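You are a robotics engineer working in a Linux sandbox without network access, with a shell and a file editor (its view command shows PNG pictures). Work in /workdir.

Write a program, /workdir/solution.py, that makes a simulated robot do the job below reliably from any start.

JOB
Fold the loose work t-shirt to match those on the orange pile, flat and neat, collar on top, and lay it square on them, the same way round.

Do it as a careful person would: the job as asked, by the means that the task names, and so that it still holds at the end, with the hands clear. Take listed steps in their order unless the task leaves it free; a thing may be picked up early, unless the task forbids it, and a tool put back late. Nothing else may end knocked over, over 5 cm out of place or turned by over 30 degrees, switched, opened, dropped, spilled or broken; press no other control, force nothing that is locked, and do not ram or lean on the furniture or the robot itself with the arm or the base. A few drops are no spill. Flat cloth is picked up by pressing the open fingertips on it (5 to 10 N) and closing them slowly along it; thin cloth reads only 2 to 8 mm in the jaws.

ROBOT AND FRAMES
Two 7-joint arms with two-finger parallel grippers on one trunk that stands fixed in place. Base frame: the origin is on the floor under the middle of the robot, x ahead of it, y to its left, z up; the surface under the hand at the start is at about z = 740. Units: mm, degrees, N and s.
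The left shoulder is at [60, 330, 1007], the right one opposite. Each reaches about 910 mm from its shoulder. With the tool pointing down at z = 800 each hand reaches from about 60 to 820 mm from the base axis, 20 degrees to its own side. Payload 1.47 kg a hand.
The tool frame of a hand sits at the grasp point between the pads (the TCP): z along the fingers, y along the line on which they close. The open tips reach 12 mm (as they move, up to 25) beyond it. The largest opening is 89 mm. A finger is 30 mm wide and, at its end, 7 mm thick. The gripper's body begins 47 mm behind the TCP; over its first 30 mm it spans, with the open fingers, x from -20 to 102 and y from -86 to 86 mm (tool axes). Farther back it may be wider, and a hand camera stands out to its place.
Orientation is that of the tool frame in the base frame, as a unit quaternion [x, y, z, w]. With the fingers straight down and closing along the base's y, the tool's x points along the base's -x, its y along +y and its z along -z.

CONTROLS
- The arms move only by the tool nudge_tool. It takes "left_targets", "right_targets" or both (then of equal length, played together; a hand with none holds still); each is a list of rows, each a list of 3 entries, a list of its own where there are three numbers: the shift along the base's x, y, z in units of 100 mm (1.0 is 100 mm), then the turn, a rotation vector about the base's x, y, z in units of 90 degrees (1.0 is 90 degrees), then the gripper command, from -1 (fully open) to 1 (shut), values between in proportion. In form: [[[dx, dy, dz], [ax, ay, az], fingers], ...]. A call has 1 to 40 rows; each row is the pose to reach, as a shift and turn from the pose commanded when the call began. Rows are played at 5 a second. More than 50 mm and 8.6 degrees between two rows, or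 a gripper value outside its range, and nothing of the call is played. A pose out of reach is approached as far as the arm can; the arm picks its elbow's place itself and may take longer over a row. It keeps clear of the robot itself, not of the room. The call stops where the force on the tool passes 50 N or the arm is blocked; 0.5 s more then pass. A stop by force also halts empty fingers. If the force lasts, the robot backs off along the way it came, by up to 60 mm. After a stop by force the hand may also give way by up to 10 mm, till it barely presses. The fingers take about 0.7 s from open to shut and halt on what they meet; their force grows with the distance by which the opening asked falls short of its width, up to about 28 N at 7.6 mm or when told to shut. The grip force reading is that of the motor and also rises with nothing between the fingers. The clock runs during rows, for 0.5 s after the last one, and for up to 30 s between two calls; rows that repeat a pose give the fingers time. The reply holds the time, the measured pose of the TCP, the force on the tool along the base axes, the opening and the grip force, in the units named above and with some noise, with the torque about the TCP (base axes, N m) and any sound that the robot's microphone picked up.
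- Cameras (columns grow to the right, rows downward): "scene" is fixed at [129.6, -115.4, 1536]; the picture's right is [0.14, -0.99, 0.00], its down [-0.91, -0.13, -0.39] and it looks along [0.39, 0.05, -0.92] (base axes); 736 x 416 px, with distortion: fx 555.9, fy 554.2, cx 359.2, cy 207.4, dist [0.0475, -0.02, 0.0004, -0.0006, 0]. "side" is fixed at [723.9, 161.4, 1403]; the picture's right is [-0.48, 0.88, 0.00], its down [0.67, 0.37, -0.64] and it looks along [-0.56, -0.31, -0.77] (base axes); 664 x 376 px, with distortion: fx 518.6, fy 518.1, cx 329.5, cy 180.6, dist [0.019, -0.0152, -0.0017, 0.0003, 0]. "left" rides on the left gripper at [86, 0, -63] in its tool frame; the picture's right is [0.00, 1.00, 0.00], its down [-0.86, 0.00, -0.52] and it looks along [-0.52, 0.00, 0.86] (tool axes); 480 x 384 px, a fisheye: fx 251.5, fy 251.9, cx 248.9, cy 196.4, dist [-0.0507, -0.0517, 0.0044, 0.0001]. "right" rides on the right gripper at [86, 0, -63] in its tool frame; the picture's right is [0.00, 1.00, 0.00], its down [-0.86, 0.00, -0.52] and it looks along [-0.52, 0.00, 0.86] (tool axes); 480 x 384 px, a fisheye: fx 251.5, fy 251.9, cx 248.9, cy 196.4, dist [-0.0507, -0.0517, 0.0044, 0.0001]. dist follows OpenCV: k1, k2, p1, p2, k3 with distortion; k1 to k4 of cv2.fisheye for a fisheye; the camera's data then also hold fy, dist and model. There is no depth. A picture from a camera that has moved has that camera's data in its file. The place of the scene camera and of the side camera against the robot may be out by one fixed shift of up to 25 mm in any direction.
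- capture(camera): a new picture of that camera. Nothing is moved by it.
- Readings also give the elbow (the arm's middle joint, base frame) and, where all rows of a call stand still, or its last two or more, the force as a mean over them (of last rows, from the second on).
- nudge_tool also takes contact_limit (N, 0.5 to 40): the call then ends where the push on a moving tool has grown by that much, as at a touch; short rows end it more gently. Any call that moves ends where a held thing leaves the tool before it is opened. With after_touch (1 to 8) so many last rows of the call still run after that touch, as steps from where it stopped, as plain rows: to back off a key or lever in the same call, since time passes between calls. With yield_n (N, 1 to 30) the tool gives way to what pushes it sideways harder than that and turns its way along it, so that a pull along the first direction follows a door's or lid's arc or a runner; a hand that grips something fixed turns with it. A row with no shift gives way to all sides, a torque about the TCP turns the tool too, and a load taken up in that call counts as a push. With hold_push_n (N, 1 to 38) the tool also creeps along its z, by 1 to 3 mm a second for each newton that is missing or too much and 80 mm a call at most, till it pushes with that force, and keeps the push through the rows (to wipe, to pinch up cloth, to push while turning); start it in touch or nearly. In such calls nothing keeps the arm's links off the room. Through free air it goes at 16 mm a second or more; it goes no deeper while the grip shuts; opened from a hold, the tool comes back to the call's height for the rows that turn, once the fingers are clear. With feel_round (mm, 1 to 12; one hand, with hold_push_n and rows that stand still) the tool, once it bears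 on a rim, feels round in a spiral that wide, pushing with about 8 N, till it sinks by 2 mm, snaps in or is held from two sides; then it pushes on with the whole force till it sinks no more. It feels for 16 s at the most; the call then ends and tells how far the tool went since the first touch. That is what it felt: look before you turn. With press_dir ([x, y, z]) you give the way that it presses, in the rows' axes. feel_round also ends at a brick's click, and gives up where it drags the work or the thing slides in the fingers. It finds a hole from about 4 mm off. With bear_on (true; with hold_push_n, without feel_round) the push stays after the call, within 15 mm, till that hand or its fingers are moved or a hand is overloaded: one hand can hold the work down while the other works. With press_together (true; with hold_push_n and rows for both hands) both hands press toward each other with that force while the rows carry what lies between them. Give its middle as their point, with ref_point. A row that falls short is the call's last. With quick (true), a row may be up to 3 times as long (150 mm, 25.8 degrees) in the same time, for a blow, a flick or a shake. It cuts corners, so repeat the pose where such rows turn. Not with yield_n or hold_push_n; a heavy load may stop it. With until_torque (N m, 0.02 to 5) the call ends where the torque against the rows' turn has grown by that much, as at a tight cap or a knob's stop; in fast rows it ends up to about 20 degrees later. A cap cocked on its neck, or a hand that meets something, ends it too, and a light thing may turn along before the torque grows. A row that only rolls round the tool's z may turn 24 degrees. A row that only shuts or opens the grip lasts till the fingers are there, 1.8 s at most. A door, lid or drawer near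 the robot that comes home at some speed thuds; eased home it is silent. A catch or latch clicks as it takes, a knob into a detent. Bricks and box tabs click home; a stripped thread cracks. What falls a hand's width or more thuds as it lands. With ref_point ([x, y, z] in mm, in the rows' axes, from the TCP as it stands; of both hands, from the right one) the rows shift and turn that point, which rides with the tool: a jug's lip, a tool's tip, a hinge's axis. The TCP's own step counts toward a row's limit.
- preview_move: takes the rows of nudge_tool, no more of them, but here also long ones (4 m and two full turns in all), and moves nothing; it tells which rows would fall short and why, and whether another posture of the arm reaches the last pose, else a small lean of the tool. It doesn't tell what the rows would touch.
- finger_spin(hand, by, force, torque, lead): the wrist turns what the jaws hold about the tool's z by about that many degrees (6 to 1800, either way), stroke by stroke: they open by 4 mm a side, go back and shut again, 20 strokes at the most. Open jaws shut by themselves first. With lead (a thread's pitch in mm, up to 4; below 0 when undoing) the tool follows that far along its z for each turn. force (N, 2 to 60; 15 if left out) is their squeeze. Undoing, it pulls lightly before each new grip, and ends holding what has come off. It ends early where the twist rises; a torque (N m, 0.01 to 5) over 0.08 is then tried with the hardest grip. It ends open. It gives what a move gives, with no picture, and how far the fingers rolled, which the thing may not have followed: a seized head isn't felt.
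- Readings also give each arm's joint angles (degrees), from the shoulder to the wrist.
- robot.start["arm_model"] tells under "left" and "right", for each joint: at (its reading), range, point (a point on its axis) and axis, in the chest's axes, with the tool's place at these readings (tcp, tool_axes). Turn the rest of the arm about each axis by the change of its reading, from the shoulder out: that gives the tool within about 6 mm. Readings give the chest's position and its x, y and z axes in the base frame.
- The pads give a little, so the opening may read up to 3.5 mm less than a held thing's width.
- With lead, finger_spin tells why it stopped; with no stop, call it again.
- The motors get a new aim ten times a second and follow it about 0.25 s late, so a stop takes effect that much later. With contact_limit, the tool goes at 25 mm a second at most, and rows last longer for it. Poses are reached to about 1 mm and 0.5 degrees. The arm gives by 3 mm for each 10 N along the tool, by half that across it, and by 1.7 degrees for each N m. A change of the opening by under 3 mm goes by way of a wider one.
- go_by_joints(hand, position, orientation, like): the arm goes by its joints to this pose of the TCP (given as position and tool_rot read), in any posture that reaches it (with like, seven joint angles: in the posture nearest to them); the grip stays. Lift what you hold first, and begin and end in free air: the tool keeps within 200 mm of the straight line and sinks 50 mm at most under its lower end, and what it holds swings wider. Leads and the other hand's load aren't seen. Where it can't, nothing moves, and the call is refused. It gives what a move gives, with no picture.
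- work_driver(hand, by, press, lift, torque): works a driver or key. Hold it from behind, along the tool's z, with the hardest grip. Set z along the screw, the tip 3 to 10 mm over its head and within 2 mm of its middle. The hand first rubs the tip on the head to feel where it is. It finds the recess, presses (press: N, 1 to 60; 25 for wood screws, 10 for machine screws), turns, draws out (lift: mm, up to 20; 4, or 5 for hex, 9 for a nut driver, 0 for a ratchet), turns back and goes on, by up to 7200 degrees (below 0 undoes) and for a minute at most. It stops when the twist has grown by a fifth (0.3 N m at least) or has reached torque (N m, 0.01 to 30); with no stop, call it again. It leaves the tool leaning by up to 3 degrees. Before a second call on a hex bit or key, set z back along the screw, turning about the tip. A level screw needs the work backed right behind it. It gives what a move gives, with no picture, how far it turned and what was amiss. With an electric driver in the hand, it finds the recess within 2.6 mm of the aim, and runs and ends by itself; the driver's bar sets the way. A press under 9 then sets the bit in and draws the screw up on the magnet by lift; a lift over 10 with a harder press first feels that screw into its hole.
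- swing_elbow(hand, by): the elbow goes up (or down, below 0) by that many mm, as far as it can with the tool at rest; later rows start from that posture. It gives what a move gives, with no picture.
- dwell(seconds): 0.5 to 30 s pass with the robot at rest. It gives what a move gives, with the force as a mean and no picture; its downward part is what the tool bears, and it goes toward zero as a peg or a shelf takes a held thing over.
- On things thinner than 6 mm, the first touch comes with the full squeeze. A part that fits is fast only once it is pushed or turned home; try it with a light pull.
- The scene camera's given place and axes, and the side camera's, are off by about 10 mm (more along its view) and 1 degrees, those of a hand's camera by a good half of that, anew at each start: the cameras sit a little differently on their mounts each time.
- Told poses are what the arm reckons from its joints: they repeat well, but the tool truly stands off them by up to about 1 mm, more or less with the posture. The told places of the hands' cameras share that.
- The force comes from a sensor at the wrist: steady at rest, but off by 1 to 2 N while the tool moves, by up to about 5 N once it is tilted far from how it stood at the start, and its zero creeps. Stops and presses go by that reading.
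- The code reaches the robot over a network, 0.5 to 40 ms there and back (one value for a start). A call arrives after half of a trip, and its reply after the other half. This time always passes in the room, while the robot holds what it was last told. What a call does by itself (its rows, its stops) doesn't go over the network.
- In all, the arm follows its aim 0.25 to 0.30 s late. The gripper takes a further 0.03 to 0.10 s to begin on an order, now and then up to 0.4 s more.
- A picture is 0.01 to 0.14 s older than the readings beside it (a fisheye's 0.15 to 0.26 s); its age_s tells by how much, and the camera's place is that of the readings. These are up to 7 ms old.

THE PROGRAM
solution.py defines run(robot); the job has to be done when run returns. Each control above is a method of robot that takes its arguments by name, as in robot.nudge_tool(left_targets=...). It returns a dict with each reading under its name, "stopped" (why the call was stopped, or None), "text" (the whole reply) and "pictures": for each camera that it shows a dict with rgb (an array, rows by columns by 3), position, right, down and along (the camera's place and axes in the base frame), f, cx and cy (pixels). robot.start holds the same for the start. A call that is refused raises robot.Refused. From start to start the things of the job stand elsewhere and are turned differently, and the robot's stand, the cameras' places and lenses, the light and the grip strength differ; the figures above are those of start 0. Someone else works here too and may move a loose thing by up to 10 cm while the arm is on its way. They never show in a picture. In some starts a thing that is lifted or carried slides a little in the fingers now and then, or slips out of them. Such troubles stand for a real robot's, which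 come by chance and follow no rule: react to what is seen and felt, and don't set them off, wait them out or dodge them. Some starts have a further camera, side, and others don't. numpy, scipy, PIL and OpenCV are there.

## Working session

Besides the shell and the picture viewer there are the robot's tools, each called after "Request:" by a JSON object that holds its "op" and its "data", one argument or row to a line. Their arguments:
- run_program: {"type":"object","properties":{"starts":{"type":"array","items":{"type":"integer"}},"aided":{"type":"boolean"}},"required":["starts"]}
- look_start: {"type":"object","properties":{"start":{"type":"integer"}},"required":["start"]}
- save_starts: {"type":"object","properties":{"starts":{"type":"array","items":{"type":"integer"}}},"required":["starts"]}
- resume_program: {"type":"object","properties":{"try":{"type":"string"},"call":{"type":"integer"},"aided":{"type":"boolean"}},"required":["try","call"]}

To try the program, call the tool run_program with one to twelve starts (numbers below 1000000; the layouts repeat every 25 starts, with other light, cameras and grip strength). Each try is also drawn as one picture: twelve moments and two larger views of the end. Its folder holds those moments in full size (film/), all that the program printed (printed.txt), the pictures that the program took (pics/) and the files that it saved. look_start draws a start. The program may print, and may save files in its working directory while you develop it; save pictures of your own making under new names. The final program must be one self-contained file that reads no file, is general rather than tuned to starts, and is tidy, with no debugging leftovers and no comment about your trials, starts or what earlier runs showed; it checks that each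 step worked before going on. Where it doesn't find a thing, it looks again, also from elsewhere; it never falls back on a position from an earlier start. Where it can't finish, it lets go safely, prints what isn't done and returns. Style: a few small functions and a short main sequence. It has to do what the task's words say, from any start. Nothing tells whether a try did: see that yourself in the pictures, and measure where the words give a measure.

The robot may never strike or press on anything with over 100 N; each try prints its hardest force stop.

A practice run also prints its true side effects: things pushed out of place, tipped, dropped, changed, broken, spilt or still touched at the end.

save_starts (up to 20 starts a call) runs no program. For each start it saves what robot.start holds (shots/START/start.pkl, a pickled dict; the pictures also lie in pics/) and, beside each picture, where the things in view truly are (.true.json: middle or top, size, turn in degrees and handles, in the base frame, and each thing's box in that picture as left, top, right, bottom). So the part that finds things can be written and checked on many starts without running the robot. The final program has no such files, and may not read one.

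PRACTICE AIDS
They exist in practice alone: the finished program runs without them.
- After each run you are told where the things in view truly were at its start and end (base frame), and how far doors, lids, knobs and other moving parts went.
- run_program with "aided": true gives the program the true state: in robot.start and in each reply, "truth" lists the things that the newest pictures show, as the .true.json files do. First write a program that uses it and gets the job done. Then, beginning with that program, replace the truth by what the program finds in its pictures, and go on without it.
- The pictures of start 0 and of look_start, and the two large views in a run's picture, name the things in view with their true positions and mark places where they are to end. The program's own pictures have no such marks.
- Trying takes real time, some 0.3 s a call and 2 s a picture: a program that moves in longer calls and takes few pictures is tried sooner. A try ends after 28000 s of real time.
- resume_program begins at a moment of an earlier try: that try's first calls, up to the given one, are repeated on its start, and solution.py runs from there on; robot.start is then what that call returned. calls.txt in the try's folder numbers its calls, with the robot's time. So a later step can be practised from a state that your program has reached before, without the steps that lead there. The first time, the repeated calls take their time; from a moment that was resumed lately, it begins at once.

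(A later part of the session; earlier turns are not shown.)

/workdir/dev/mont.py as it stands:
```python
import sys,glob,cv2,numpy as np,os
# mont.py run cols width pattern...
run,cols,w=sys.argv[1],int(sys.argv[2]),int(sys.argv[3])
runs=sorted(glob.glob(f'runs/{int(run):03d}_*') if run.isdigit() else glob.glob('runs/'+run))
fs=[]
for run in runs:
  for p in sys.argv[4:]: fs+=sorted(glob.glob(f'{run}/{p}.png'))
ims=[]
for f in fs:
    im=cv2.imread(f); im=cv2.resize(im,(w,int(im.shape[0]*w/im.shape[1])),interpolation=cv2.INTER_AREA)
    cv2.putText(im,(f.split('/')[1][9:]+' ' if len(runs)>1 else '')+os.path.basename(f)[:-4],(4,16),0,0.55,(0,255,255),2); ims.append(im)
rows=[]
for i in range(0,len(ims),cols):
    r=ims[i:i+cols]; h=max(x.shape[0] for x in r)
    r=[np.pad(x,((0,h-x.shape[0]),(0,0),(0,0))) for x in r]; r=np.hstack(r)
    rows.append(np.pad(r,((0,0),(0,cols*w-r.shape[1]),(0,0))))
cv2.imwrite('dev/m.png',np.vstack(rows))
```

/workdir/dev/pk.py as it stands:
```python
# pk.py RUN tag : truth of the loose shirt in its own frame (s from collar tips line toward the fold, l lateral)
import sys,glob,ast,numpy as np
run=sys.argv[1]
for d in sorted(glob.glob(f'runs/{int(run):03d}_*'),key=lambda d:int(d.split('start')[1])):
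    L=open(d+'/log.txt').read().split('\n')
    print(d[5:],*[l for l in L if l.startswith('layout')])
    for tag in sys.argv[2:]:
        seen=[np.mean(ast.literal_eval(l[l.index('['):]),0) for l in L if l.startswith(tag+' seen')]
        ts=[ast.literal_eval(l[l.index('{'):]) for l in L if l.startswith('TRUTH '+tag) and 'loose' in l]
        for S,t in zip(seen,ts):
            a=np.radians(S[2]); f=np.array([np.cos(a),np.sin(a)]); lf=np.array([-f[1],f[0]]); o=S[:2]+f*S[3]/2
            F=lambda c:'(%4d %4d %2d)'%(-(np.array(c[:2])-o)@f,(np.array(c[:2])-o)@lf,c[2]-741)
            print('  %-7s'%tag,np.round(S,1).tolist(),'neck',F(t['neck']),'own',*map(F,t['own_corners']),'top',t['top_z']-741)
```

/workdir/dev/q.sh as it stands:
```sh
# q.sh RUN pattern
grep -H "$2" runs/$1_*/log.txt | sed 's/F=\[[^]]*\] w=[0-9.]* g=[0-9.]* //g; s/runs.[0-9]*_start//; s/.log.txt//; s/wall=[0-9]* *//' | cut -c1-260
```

```bash
cd /workdir; bash dev/q.sh 019 TROUBLE; bash dev/q.sh 019 '^ridge\|^neck from\|^layout'; python3 dev/pk.py 19 strip packet; ls runs/019_start0/pics | grep png | tr '\n' ' '; python3 dev/ov.py 19 4 2.2 746 150 900 -400 580 left:1
```

```text
1:TROUBLE: None ['right hand out of reach, approached as far as the arm can: row 31 (row 31: the arm is stretched; short by 5.0 mm and 0.0 degrees)']
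11:TROUBLE: stopped in row 10 (right hand): the held thing left the tool; the commanded pose is now the measured one []
7:TROUBLE: None ['right hand out of reach, approached as far as the arm can: row 34 (row 34: the arm is stretched; short by 9.0 mm and 1.0 degrees)']
0:layout 0 {}
0:ridge [239.   0.] -1.4 hem 334 sleeve 488
0:neck from grip 421.1201807041006 12.731133165041518
1:layout 1 {'far': 590}
1:ridge [239.   0.] -2.0 hem 348 sleeve 485
1:neck from grip 418.4034999460929 4.740925530357711
11:layout 11 {'far': 530, 'lift': 290}
11:ridge [238.   0.] -1.9 hem 306 sleeve 453
11:neck from grip 561.9782268164112 1.7450985741834446
2:layout 2 {'far': 530}
2:ridge [237.   0.] -0.8 hem 340 sleeve 490
2:neck from grip 418.8880491420836 4.1998994022750225
22:layout 22 {'end_lean': 0, 'lift': 370}
22:ridge [239.   0.] -0.8 hem 340 sleeve 488
22:neck from grip 384.181792181873 11.560355382375707
23:layout 23 {'hem_in': 135}
23:ridge [247.   0.] -1.2 hem 319 sleeve 476
23:neck from grip 415.7874251295977 13.987638711162099
3:layout 3 {'hem_in': 105}
3:ridge [243.   0.] -2.3 hem 350 sleeve 477
3:neck from grip 413.89026452643066 9.542535660072046
4:layout 4 {'arc': 0.55}
4:ridge [242.   0.] -1.4 hem 337 sleeve 484
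4:neck from grip 419.29181338080804 6.096400513969093
5:layout 5 {'arc': 0.55, 'lift': 290}
5:ridge [239.   0.] -1.8 hem 338 sleeve 489
5:neck from grip 460.9533577420733 10.393280133784474
6:layout 6 {'end_lean': 0}
6:ridge [239.   0.] -1.4 hem 308 sleeve 476
6:neck from grip 421.56032849282224 7.672061359512753
7:layout 7 {'hem_in': 105, 'far': 590}
7:ridge [235.   0.] -1.1 hem 357 sleeve 498
7:neck from grip 418.4680697585327 -4.975853427998465
8:layout 8 {'lift': 290}
8:ridge [245.   0.] -1.1 hem 337 sleeve 482
8:neck from grip 448.7719007079005 18.025471663409444
019_start0 layout 0 {}
  strip   [387.0, 71.6, -90.5, 709.6, 276.7, 2.0] neck ( 687    1  1) own (  11   92 19) (  35  -15 14) ( 566   89  4) ( 552  -48 19) top 38.0
  packet  [377.3, 8.0, -88.2, 354.8, 294.2, -0.4] neck ( 328    2  1) own ( 336  103 11) ( 315  -45 22) ( 204   84  4) ( 195  -55 16) top 45.0
019_start1 layout 1 {'far': 590}
  strip   [386.6, 72.3, -90.8, 707.6, 270.2, 1.0] neck ( 686    1  1) own (  11   79 12) (  35   -8 12) ( 567   88  4) ( 557  -38 29) top 32.0
  packet  [382.6, 9.8, -90.4, 341.5, 285.4, 4.0] neck ( 319    0  1) own ( 289   82 50) ( 305  -43  4) ( 200   88  4) ( 192  -40 23) top 56.0
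019_start2 layout 2 {'far': 530}
  strip   [386.0, 75.0, -89.4, 721.6, 272.8, 2.2] neck ( 690    8  1) own (  13   84 14) (  35  -18 13) ( 572  102  4) ( 557  -47 33) top 33.0
  packet  [372.0, 7.0, -87.0, 357.0, 308.2, -1.1] neck ( 325   16  1) own ( 329  100 38) ( 317  -88  7) ( 204  105  4) ( 190  -51 21) top 47.0
019_start3 layout 3 {'hem_in': 105}
  strip   [391.6, 67.7, -92.0, 701.7, 274.0, 0.2] neck ( 681  -13  1) own (  15   72 11) (  26  -19 14) ( 554   76  4) ( 562  -35 29) top 34.0
  packet  [382.0, 9.6, -93.4, 356.5, 286.5, 5.2] neck ( 321   -5  1) own ( 355   69 11) ( 323 -102  7) ( 192   82  4) ( 202  -27 23) top 62.0
019_start4 layout 4 {'arc': 0.55}
  strip   [390.8, 71.8, -90.8, 704.4, 273.5, 1.0] neck ( 683   -1  1) own (  11   83 11) (  30  -10 15) ( 565   88  4) ( 548  -41 29) top 33.0
  packet  [389.4, 13.4, -92.1, 339.4, 290.8, 4.0] neck ( 317   -8  1) own ( 299   79 51) ( 311  -46  4) ( 199   82  4) ( 180  -48 24) top 53.0
019_start5 layout 5 {'arc': 0.55, 'lift': 290}
  strip   [388.4, 64.2, -91.4, 712.6, 277.9, 1.9] neck ( 691    1  1) own (  13   94 11) (  36  -16 11) ( 569   87  4) ( 550  -56 24) top 35.0
  packet  [379.4, 38.1, -90.1, 361.6, 286.1, -0.1] neck ( 339    1  1) own ( 344  107  1) ( 308  -62  8) ( 217   86  4) ( 199  -58 18) top 39.0
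019_start6 layout 6 {'end_lean': 0}
  strip   [382.7, 57.6, -89.4, 690.2, 269.6, 3.4] neck ( 675    4  1) own (   1  156  1) (  31  -17 16) ( 562   94  4) ( 536  -24 21) top 42.0
  packet  [390.8, -0.8, -92.1, 341.0, 290.9, -6.2] neck ( 326  -22  1) own ( 276  142 23) ( 278 -133 26) ( 222   75  4) ( 185  -44 15) top 68.0
019_start7 layout 7 {'hem_in': 105, 'far': 590}
  strip   [381.6, 75.0, -91.7, 712.5, 274.1, 2.0] neck ( 688    1  1) own (  14   80 12) (  36   -9 14) ( 555   81  4) ( 554  -70 18) top 31.0
  packet  [385.8, 5.2, -94.8, 350.2, 297.6, 0.0] neck ( 328   -9  1) own ( 307   83 39) ( 310  -62  3) ( 196   73  4) ( 191  -78 16) top 53.0
019_start8 layout 8 {'lift': 290}
  strip   [391.8, 73.0, -90.2, 697.7, 273.7, 1.6] neck ( 678   -1  1) own (   1   90 14) (  26  -15 15) ( 560   86  4) ( 543  -44 22) top 34.0
  packet  [368.8, 43.7, -90.4, 349.6, 275.8, 2.6] neck ( 327    4  1) own ( 320   96  6) ( 311  -49  4) ( 206   89  4) ( 191  -42 20) top 50.0
019_start11 layout 11 {'far': 530, 'lift': 290}
  strip   [383.6, 51.6, -90.5, 695.3, 271.5, 0.4] neck ( 683   -6  1) own (  15  125 14) (  39   -9 15) ( 571   88  4) ( 556   -9 23) top 44.0
  packet  [405.1, 106.8, -82.5, 427.3, 278.6, 2.0] neck ( 407   -6  1) own ( 348  143 18) (  92  116 49) ( 293   83  4) ( 280  -17 24) top 64.0
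019_start22 layout 22 {'end_lean': 0, 'lift': 370}
  strip   [384.6, 70.0, -89.9, 714.3, 280.2, 1.5] neck ( 692   -2  1) own (  13   90 12) (  41  -11 15) ( 575   87  4) ( 552  -55 27) top 38.0
  packet  [372.1, -22.4, -89.5, 348.2, 306.3, 1.4] neck ( 315    2  1) own ( 280  102 48) ( 332  -94  7) ( 195   87  4) ( 173  -63 15) top 61.0
019_start23 layout 23 {'hem_in': 135}
  strip   [392.1, 94.2, -90.6, 702.2, 275.8, 1.6] neck ( 685   -8  1) own (   3  118 14) (  38    0 11) ( 573   84  4) ( 540  -43 21) top 36.0
  packet  [382.0, 33.7, -89.0, 335.3, 290.9, 2.7] neck ( 314    0  1) own ( 253  101 39) ( 294 -106  8) ( 200   89  4) ( 167  -42 13) top 58.0
000_left.png 000_right.png 000_scene.png 000_side.png 004_right.png 019_side.png 020_scene.png 030_left.png 033_left.png 050_left.png 052_left.png 062_scene.png 064_scene.png 065_right.png 066_left.png 075_left.png 078_left.png 086_right.png 095_left.png 096_right.png 099_side.png 100_left.png 101_right.png 103_side.png 104_left.png 107_left.png 108_right.png 114_right.png 117_right.png 125_right.png 
```

View /workdir/dev/m.png

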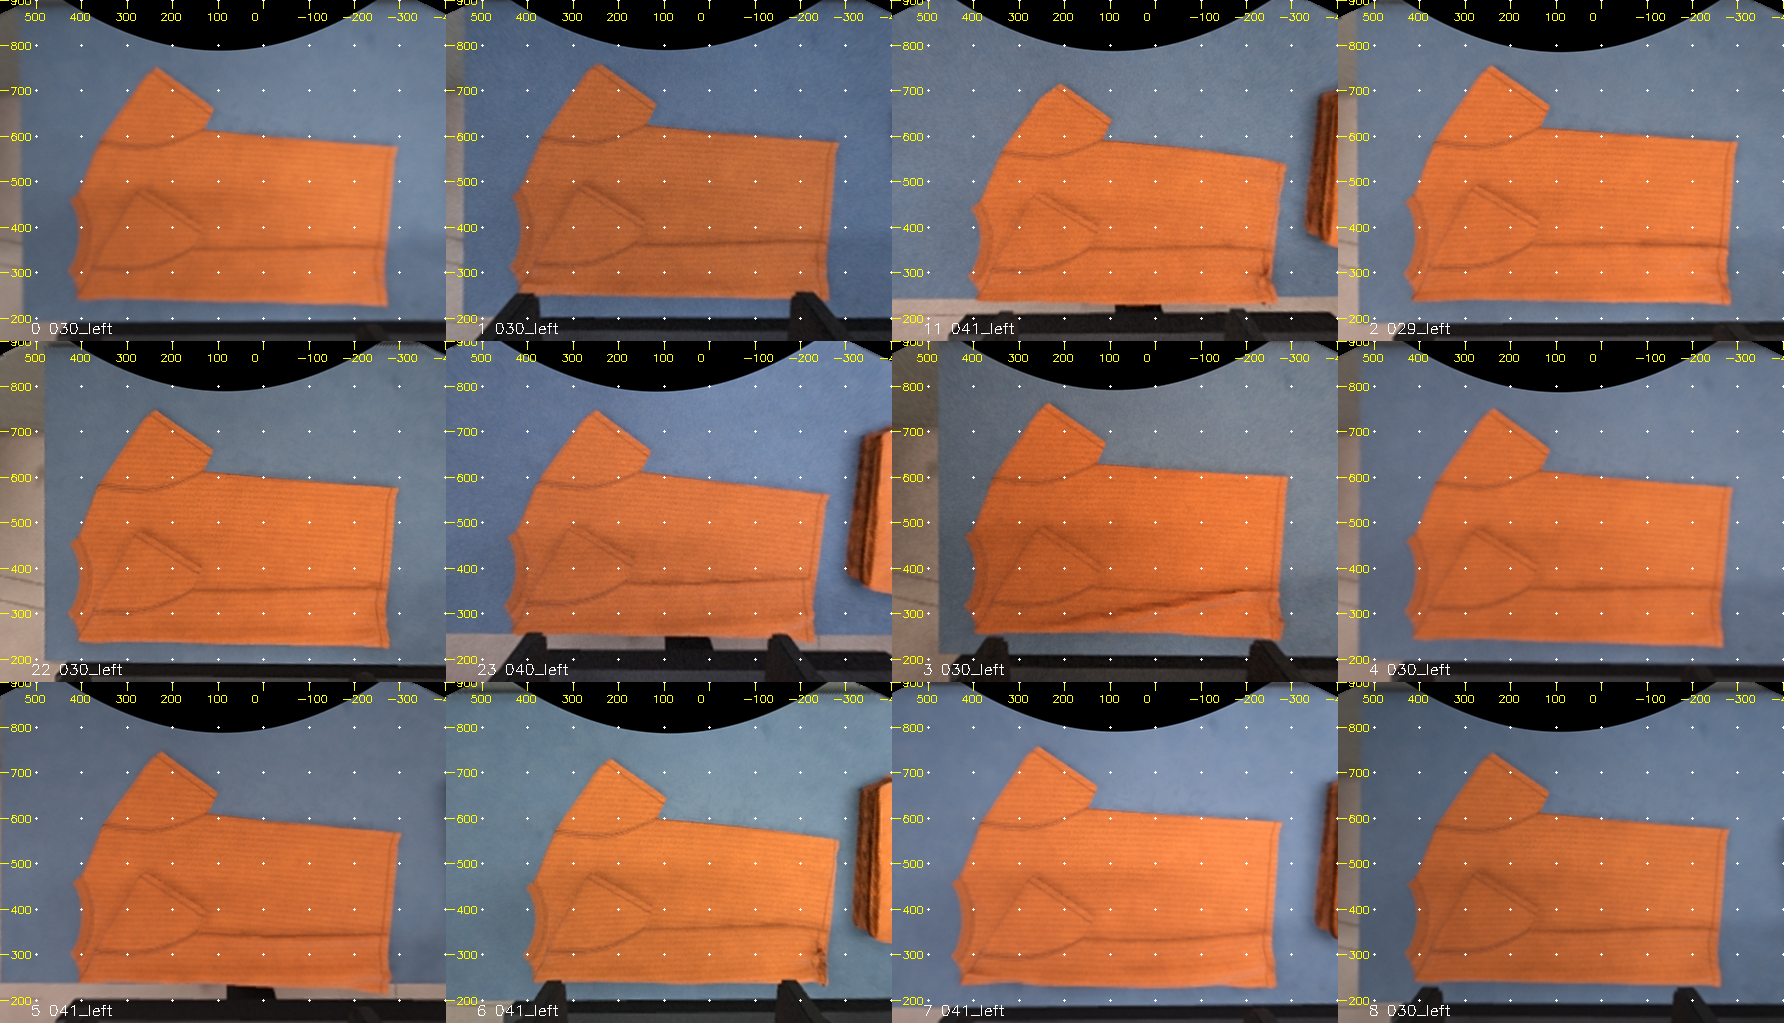

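```bash
cd /workdir; python3 dev/ov.py 19 4 1.9 750 180 620 -360 500 left:3; cp dev/m.png dev/m1.png; python3 dev/ov.py 19 4 1.3 755 180 620 -260 320 left:6
```

```text
(no output)
```

View /workdir/dev/m1.png

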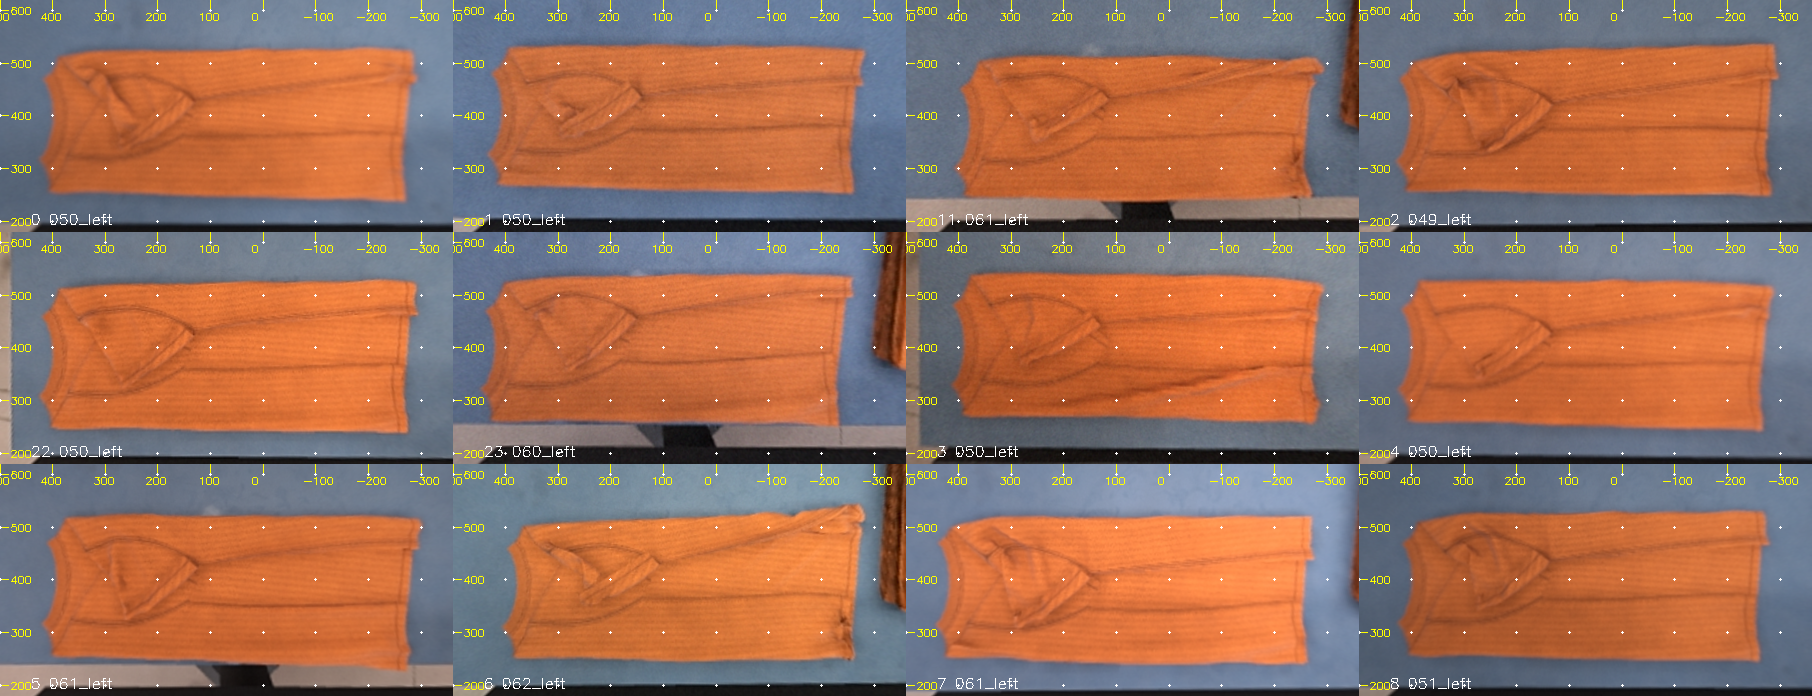

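View /workdir/dev/m.png

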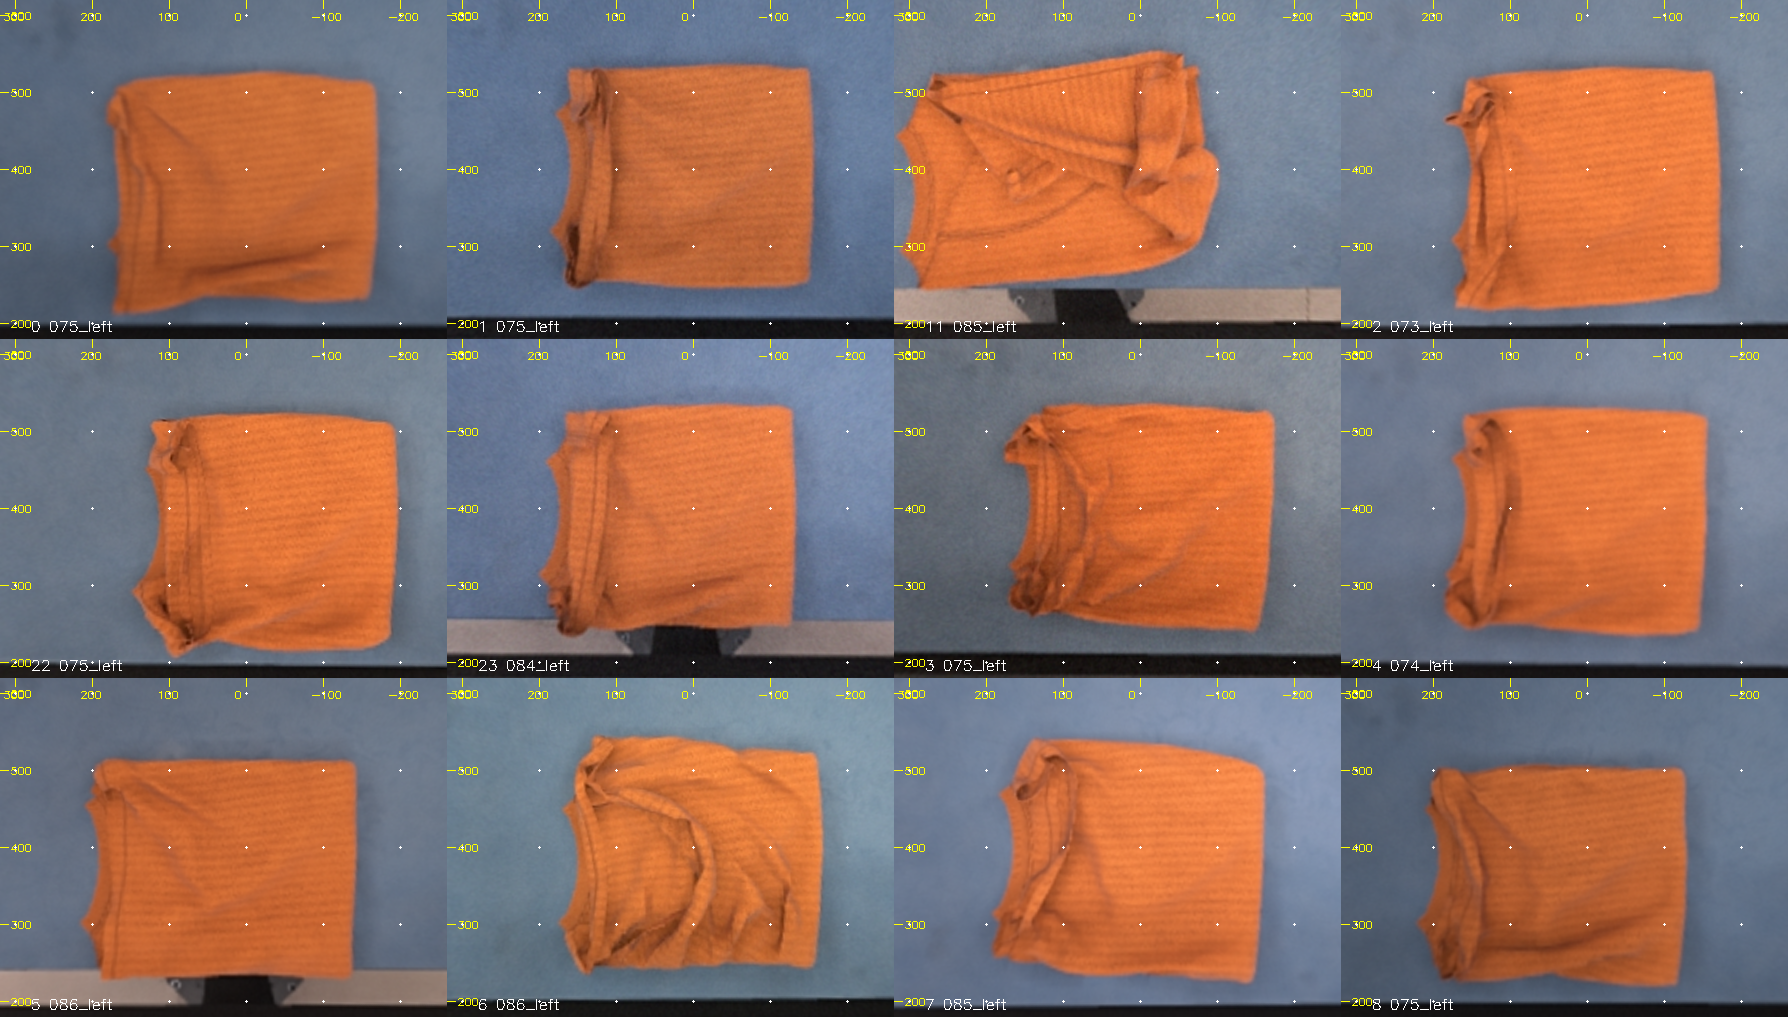

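```bash
cd /workdir; for s in 0 1 2 3 4 5 6 7 8 11 22 23; do echo "$s: $(grep '^pinch\|^hanging\|^landed' runs/019_start$s/log.txt | sed 's/p=\[[^]]*\]//g; s/q=\[[^]]*\]//g; s/F=\[[^]]*\]//g; s/wall=[0-9]*//; s/g=[0-9.]*//g; s/t=[0-9.]*//; s/  */ /g' | tr '\n' ';')"; done; grep -h "^end t" runs/019_*/log.txt | cut -c1-30; python3 - <<'EOF'
import glob,cv2,numpy as np
rows=[]
for s in (0,4,5,8,2,7):
    d=f'/workdir/runs/019_start{s}/pics/'
    L=sorted(glob.glob(d+'*_left.png')); R=sorted(glob.glob(d+'*_right.png')); S=sorted(glob.glob(d+'*_side.png'))
    fs=[L[8],R[4],L[9],R[5],R[-2]]
    ims=[cv2.resize(cv2.imread(f),(375,300)) for f in fs]
    for im,f in zip(ims,fs): cv2.putText(im,f'{s} '+f.split('/')[-1],(4,16),0,0.55,(0,255,255),2)
    rows.append(np.hstack(ims))
cv2.imwrite('/workdir/dev/m.png',np.vstack(rows))
EOF
```

```text
0: pinch | l w=88.8 | r w=3.3 ;pinch | l w=4.8 | r w=3.0 ;pinch | l w=3.0 | r w=2.2 ;pinch | l w=3.0 | r w=3.0 ;pinch | l w=4.1 | r w=8.9 ;hanging | l w=3.7 | r w=8.9 ;landed | l w=3.7 | r w=8.5 ;
1: pinch | l w=88.8 | r w=3.2 ;pinch | l w=3.5 | r w=3.2 ;pinch | l w=3.5 | r w=2.5 ;pinch | l w=3.2 | r w=6.5 ;pinch | l w=8.5 | r w=8.0 ;hanging | l w=7.5 | r w=7.5 ;landed | l w=7.5 | r w=7.2 ;
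2: pinch | l w=88.8 | r w=3.3 ;pinch | l w=4.0 | r w=3.3 ;pinch | l w=3.3 | r w=2.3 ;pinch | l w=2.3 | r w=7.9 ;pinch | l w=8.9 | r w=7.3 ;hanging | l w=7.6 | r w=6.9 ;landed | l w=5.0 | r w=6.9 ;
3: pinch | l w=88.7 | r w=4.9 ;pinch | l w=4.3 | r w=2.3 ;pinch | l w=3.5 | r w=3.2 ;pinch | l w=5.2 | r w=5.5 ;pinch | l w=3.5 | r w=5.5 ;hanging | l w=3.5 | r w=5.2 ;landed | l w=3.2 | r w=5.2 ;
4: pinch | l w=88.8 | r w=3.2 ;pinch | l w=4.4 | r w=3.2 ;pinch | l w=3.2 | r w=2.4 ;pinch | l w=7.2 | r w=7.2 ;pinch | l w=8.4 | r w=8.8 ;hanging | l w=7.6 | r w=8.4 ;landed | l w=6.8 | r w=8.4 ;
5: pinch | l w=88.8 | r w=2.8 ;pinch | l w=88.8 | r w=2.8 ;pinch | l w=5.2 | r w=2.4 ;pinch | l w=4.0 | r w=3.2 ;pinch | l w=3.6 | r w=2.8 ;pinch | l w=6.8 | r w=6.8 ;hanging | l w=6.4 | r w=6.4 ;landed | l w=6.0 | r w=6.4 ;
6: pinch | l w=88.8 | r w=5.2 ;pinch | l w=88.8 | r w=4.4 ;pinch | l w=4.8 | r w=4.1 ;pinch | l w=3.7 | r w=3.7 ;pinch | l w=3.0 | r w=1.9 ;pinch | l w=5.2 | r w=5.5 ;hanging | l w=5.2 | r w=5.5 ;landed | l w=5.2 | r w=5.5 ;
7: pinch | l w=88.8 | r w=6.7 ;pinch | l w=88.8 | r w=3.6 ;pinch | l w=4.0 | r w=3.1 ;pinch | l w=4.0 | r w=2.7 ;pinch | l w=2.3 | r w=3.1 ;pinch | l w=8.0 | r w=7.6 ;hanging | l w=4.8 | r w=7.1 ;landed | l w=4.4 | r w=6.7 ;
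8: pinch | l w=88.7 | r w=3.6 ;pinch | l w=4.8 | r w=3.2 ;pinch | l w=3.6 | r w=3.2 ;pinch | l w=4.1 | r w=4.1 ;pinch | l w=7.1 | r w=6.5 ;hanging | l w=6.5 | r w=6.0 ;landed | l w=6.0 | r w=6.0 ;
11: pinch | l w=88.7 | r w=4.9 ;pinch | l w=88.7 | r w=4.3 ;pinch | l w=4.0 | r w=4.0 ;pinch | l w=4.0 | r w=3.6 ;pinch | l w=4.0 | r w=0.7 ;pinch | l w=4.9 | r w=6.5 ;hanging | l w=2.3 | r w=6.5 ;landed | l w=2.3 | r w=6.5 ;
22: pinch | l w=88.9 | r w=3.6 ;pinch | l w=3.9 | r w=3.1 ;pinch | l w=4.4 | r w=2.9 ;pinch | l w=2.3 | r w=2.9 ;pinch | l w=8.8 | r w=7.5 ;hanging | l w=4.7 | r w=6.5 ;landed | l w=4.4 | r w=6.5 ;
23: pinch | l w=88.7 | r w=7.5 ;pinch | l w=88.7 | r w=3.2 ;pinch | l w=4.1 | r w=3.2 ;pinch | l w=4.3 | r w=2.3 ;pinch | l w=8.7 | r w=6.4 ;pinch | l w=7.2 | r w=8.1 ;hanging | l w=6.4 | r w=7.2 ;landed | l w=6.1 | r w=7.2 ;
end t=198.8 wall=1516  | l p=[
end t=204.7 wall=1799  | l p=[
end t=235.1 wall=1898  | l p=[
end t=211.5 wall=2000  | l p=[
end t=215.5 wall=1949  | l p=[
end t=212.8 wall=1826  | l p=[
end t=203.2 wall=1776  | l p=[
end t=208.2 wall=1727  | l p=[
end t=231.4 wall=1742  | l p=[
end t=230.0 wall=1833  | l p=[
end t=224.3 wall=1860  | l p=[
end t=203.2 wall=1776  | l p=[
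```

View /workdir/dev/m.png

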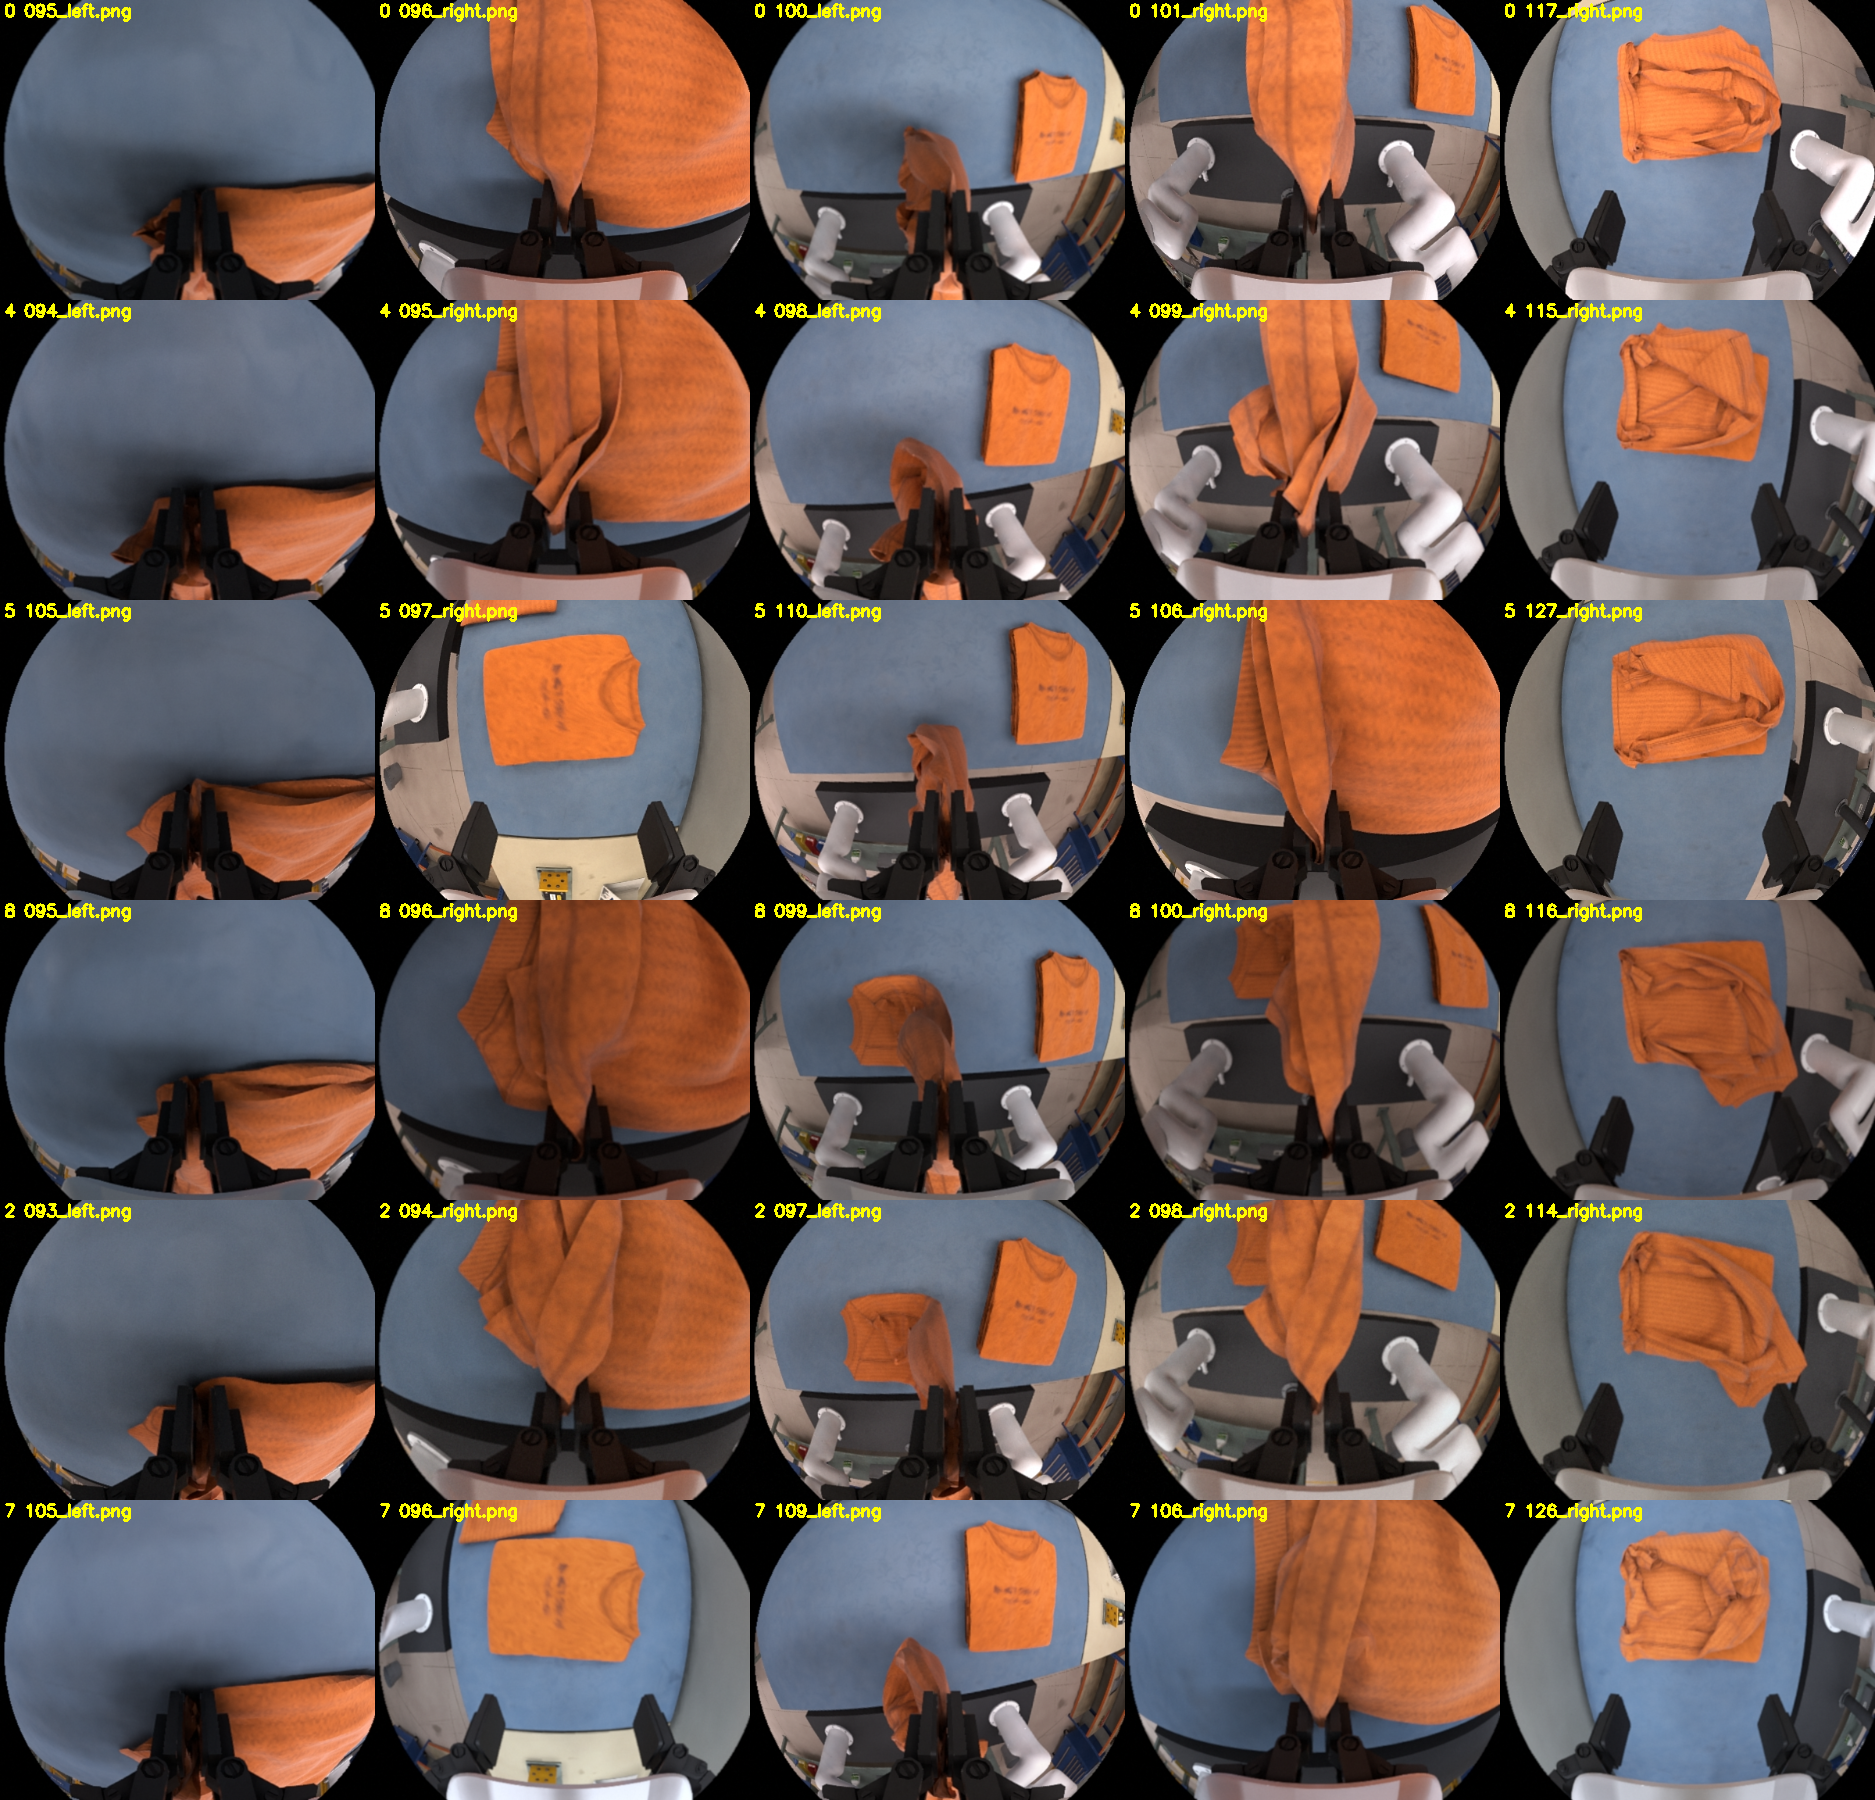

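```bash
cd /workdir; for s in 5 6 7 11 23 3 0; do echo "== $s"; grep '^TRUTH nearer.*loose\|^pinch\|^hem up' runs/019_start$s/log.txt | head -5 | sed "s/'corners.*'own/own/; s/wall=[0-9]*//" | cut -c1-270; done; python3 dev/mont.py 19 4 460 'pics/0[123]*_side' 
```

```text
== 5
pinch t=17.5   | l p=[450, 330, 1105] F=[0.1, 0.1, -0.1] w=88.8 g=0.0 q=[1, -17, -1, 112, 0, 85, 0] | r p=[365, -22, 769] F=[0.1, 0.6, 5.5] w=2.8 g=21.8 q=[44, 14, 1, 137, 0, 28, 41]
TRUTH nearer {'name': 'loose work t-shirt', 'centre': [466.0, 81.0, 744.0], own_corners': [[520.0, 386.0, 747.0], [632.0, -94.0, 746.0], [481.0, -295.0, 741.0], [580.0, 411.0, 741.0]], 'neck': [673.0, 37.0, 742.0]}
pinch t=34.6   | l p=[450, 330, 1105] F=[0.0, -0.1, -0.2] w=88.8 g=0.1 q=[1, -17, -1, 112, 0, 85, 0] | r p=[603, 24, 769] F=[-0.5, 0.0, 2.2] w=2.8 g=22.0 q=[34, 53, -1, 69, 3, 64, 108]
hem up t=38.0   | l p=[450, 330, 1105] F=[0.2, 0.3, -0.2] w=88.8 g=0.0 q=[1, -17, -1, 112, 0, 85, 0] | r p=[310, -114, 1048] F=[-0.1, 0.4, -1.0] w=2.4 g=22.1 q=[43, -40, 7, 142, -13, 67, 121]
pinch t=50.1   | l p=[628, -94, 767] F=[0.0, 0.5, 4.7] w=5.2 g=4.9 q=[31, 65, 12, 50, -12, 66, 34] | r p=[311, -114, 1049] F=[0.0, 0.1, -0.3] w=2.4 g=22.3 q=[43, -40, 6, 142, -13, 67, 121]
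== 6
pinch t=21.6   | l p=[450, 330, 1105] F=[0.0, 0.2, 0.2] w=88.8 g=0.1 q=[-1, -17, 1, 112, 0, 85, 0] | r p=[362, -32, 770] F=[-0.3, -0.9, 4.6] w=5.2 g=4.4 q=[43, 13, 1, 139, -1, 28, 27]
TRUTH nearer {'name': 'loose work t-shirt', 'centre': [434.0, 94.0, 744.0], own_corners': [[413.0, 401.0, 749.0], [637.0, -35.0, 749.0], [540.0, -265.0, 741.0], [464.0, 441.0, 741.0]], 'neck': [646.0, 102.0, 742.0]}
pinch t=39.3   | l p=[450, 330, 1105] F=[0.2, 0.0, 0.4] w=88.8 g=0.0 q=[-1, -17, 1, 112, 0, 85, 0] | r p=[578, 72, 769] F=[0.1, -0.5, 2.6] w=4.4 g=5.0 q=[38, 56, -1, 64, 2, 66, 100]
hem up t=43.5   | l p=[450, 330, 1105] F=[0.0, 0.1, 0.4] w=88.8 g=0.0 q=[-1, -17, 1, 112, 0, 85, 0] | r p=[332, -133, 1050] F=[-0.4, 0.3, -0.4] w=4.1 g=3.9 q=[41, -42, 2, 144, -12, 62, 100]
pinch t=56.1   | l p=[633, -36, 767] F=[0.6, 0.1, 5.0] w=4.8 g=7.6 q=[25, 56, 12, 66, -12, 58, 44] | r p=[332, -133, 1049] F=[-0.3, 0.3, -0.4] w=4.1 g=4.0 q=[41, -42, 2, 145, -12, 62, 100]
== 7
pinch t=22.1   | l p=[450, 330, 1105] F=[0.0, -0.2, -0.1] w=88.8 g=0.0 q=[0, -17, 0, 111, 0, 85, 0] | r p=[328, 19, 770] F=[0.7, 0.3, 5.0] w=6.7 g=3.3 q=[51, 15, 2, 135, 0, 29, 52]
TRUTH nearer {'name': 'loose work t-shirt', 'centre': [445.0, 123.0, 744.0], own_corners': [[517.0, 424.0, 747.0], [600.0, -62.0, 747.0], [439.0, -253.0, 741.0], [578.0, 446.0, 741.0]], 'neck': [650.0, 67.0, 742.0]}
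pinch t=43.3   | l p=[450, 330, 1105] F=[-0.1, 0.1, 0.0] w=88.8 g=0.0 q=[0, -17, 0, 111, 0, 85, 0] | r p=[582, 42, 769] F=[-0.3, -0.3, 2.4] w=3.6 g=8.0 q=[36, 51, -2, 72, 5, 62, 113]
hem up t=46.7   | l p=[450, 330, 1105] F=[-0.3, 0.0, 0.2] w=88.8 g=0.0 q=[0, -17, 0, 111, 0, 85, 0] | r p=[279, -64, 1048] F=[0.2, 0.3, -0.5] w=3.1 g=7.1 q=[51, -33, 9, 137, -15, 70, 134]
pinch t=54.5   | l p=[597, -62, 767] F=[-0.2, 0.3, 5.2] w=4.0 g=28.5 q=[27, 53, 14, 73, -13, 55, 32] | r p=[279, -64, 1048] F=[0.1, 0.2, -0.4] w=3.1 g=7.1 q=[51, -33, 9, 137, -15, 70, 134]
== 11
pinch t=22.6   | l p=[450, 330, 1105] F=[0.2, -0.1, 0.1] w=88.7 g=0.0 q=[0, -17, 0, 112, 0, 85, 0] | r p=[402, -52, 770] F=[-0.7, 0.1, 5.6] w=4.9 g=5.9 q=[38, 15, 2, 135, -1, 29, 26]
TRUTH nearer {'name': 'loose work t-shirt', 'centre': [475.0, 52.0, 744.0], own_corners': [[481.0, 361.0, 749.0], [665.0, -94.0, 748.0], [550.0, -316.0, 741.0], [536.0, 396.0, 741.0]], 'neck': [686.0, 42.0, 742.0]}
pinch t=38.9   | l p=[450, 330, 1105] F=[0.1, 0.2, 0.2] w=88.7 g=0.0 q=[0, -17, 0, 112, 0, 85, 0] | r p=[616, 18, 769] F=[-0.6, 0.3, 2.3] w=4.3 g=4.2 q=[33, 56, -2, 64, 3, 66, 98]
hem up t=42.4   | l p=[450, 330, 1105] F=[0.0, -0.1, -0.1] w=88.7 g=0.1 q=[0, -17, 0, 112, 0, 85, 0] | r p=[352, -165, 1048] F=[0.0, 0.3, -0.6] w=4.0 g=3.0 q=[36, -43, 0, 145, -13, 62, 100]
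pinch t=54.5   | l p=[659, -94, 770] F=[0.1, 0.0, 4.8] w=4.0 g=28.0 q=[32, 67, 10, 47, -16, 62, 44] | r p=[352, -165, 1048] F=[-0.2, 0.1, -0.7] w=4.0 g=3.1 q=[36, -43, 0, 145, -13, 62, 100]
== 23
pinch t=19.2   | l p=[450, 330, 1105] F=[0.1, 0.2, 0.1] w=88.7 g=0.1 q=[0, -17, 0, 112, 0, 85, 0] | r p=[402, -47, 770] F=[0.2, -0.5, 4.9] w=7.5 g=2.3 q=[36, 16, 3, 135, -1, 30, 30]
TRUTH nearer {'name': 'loose work t-shirt', 'centre': [480.0, 49.0, 744.0], own_corners': [[504.0, 357.0, 747.0], [662.0, -110.0, 749.0], [535.0, -314.0, 746.0], [561.0, 388.0, 741.0]], 'neck': [691.0, 25.0, 742.0]}
pinch t=41.0   | l p=[450, 330, 1105] F=[-0.1, -0.1, -0.1] w=88.7 g=0.1 q=[0, -17, 0, 112, 0, 85, 0] | r p=[618, 18, 769] F=[-0.5, -0.8, 2.8] w=3.2 g=6.3 q=[32, 56, -2, 64, 3, 66, 102]
hem up t=44.3   | l p=[450, 330, 1105] F=[-0.3, 0.0, -0.1] w=88.7 g=0.0 q=[0, -17, 0, 112, 0, 85, 0] | r p=[345, -163, 1048] F=[0.0, -0.2, -0.6] w=3.2 g=5.8 q=[37, -43, 1, 145, -13, 63, 104]
pinch t=50.0   | l p=[654, -110, 769] F=[0.4, 0.3, 4.7] w=4.1 g=21.4 q=[33, 66, 11, 49, -17, 58, 43] | r p=[345, -163, 1048] F=[0.1, -0.3, -0.6] w=3.2 g=6.3 q=[37, -43, 1, 145, -14, 63, 105]
== 3
pinch t=22.3   | l p=[450, 330, 1105] F=[0.0, 0.1, -0.3] w=88.7 g=0.0 q=[3, -16, -2, 111, -1, 85, 1] | r p=[624, -28, 769] F=[-0.7, -0.2, 2.7] w=4.9 g=6.9 q=[28, 52, 0, 72, 0, 62, 91]
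hem up t=25.6   | l p=[450, 330, 1105] F=[0.2, -0.1, -0.1] w=88.7 g=0.0 q=[3, -16, -2, 111, -1, 86, 1] | r p=[366, -228, 1048] F=[0.5, 0.5, -0.3] w=2.3 g=28.0 q=[25, -48, -3, 148, -8, 60, 79]
pinch t=36.2   | l p=[659, -126, 770] F=[-1.1, 0.2, 5.3] w=4.3 g=8.9 q=[37, 68, 8, 47, -23, 56, 58] | r p=[366, -228, 1049] F=[0.3, 0.1, -0.8] w=2.3 g=28.2 q=[25, -48, -3, 148, -8, 60, 79]
pinch t=77.1   | l p=[706, 235, 768] F=[-0.1, -0.2, 4.8] w=3.5 g=28.2 q=[9, 49, -1, 78, 0, 52, 64] | r p=[580, -251, 767] F=[-0.5, 0.8, 4.8] w=3.2 g=7.0 q=[7, 28, 2, 116, -1, 36, -78]
pinch t=110.2   | l p=[496, -262, 770] F=[0.3, 1.5, 6.7] w=5.2 g=6.0 q=[53, 64, -1, 53, 6, 55, 48] | r p=[264, -256, 769] F=[-1.0, 0.7, 6.9] w=5.5 g=5.7 q=[63, -42, -66, 177, -69, 41, 66]
== 0
pinch t=21.9   | l p=[450, 330, 1105] F=[0.0, -0.1, 0.1] w=88.8 g=0.1 q=[2, -17, -1, 112, 0, 85, 0] | r p=[600, 15, 769] F=[-0.7, -0.3, 2.7] w=3.3 g=8.5 q=[32, 52, 0, 72, 1, 62, 102]
hem up t=25.3   | l p=[450, 330, 1105] F=[0.2, 0.1, -0.1] w=88.8 g=0.0 q=[2, -17, -1, 112, 0, 85, 0] | r p=[325, -168, 1049] F=[0.0, 0.3, -0.3] w=3.0 g=7.0 q=[36, -48, 3, 148, -11, 65, 101]
pinch t=36.8   | l p=[636, -102, 768] F=[-0.4, 0.0, 4.9] w=4.8 g=8.7 q=[32, 67, 11, 47, -13, 64, 42] | r p=[326, -168, 1049] F=[0.0, 0.1, -0.5] w=3.0 g=7.8 q=[36, -48, 3, 148, -11, 65, 101]
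pinch t=74.5   | l p=[709, 226, 767] F=[-0.3, 0.5, 5.6] w=3.0 g=28.8 q=[10, 50, -1, 76, 1, 54, 65] | r p=[563, -252, 767] F=[-0.5, 0.1, 5.3] w=2.2 g=28.1 q=[7, 25, 1, 120, -1, 35, -79]
pinch t=109.3   | l p=[501, -260, 770] F=[0.0, 0.4, 6.1] w=3.0 g=23.8 q=[53, 64, -1, 53, 5, 55, 50] | r p=[266, -260, 769] F=[0.1, 0.1, 6.4] w=3.0 g=21.1 q=[67, -52, -74, 177, -76, 51, 67]
```

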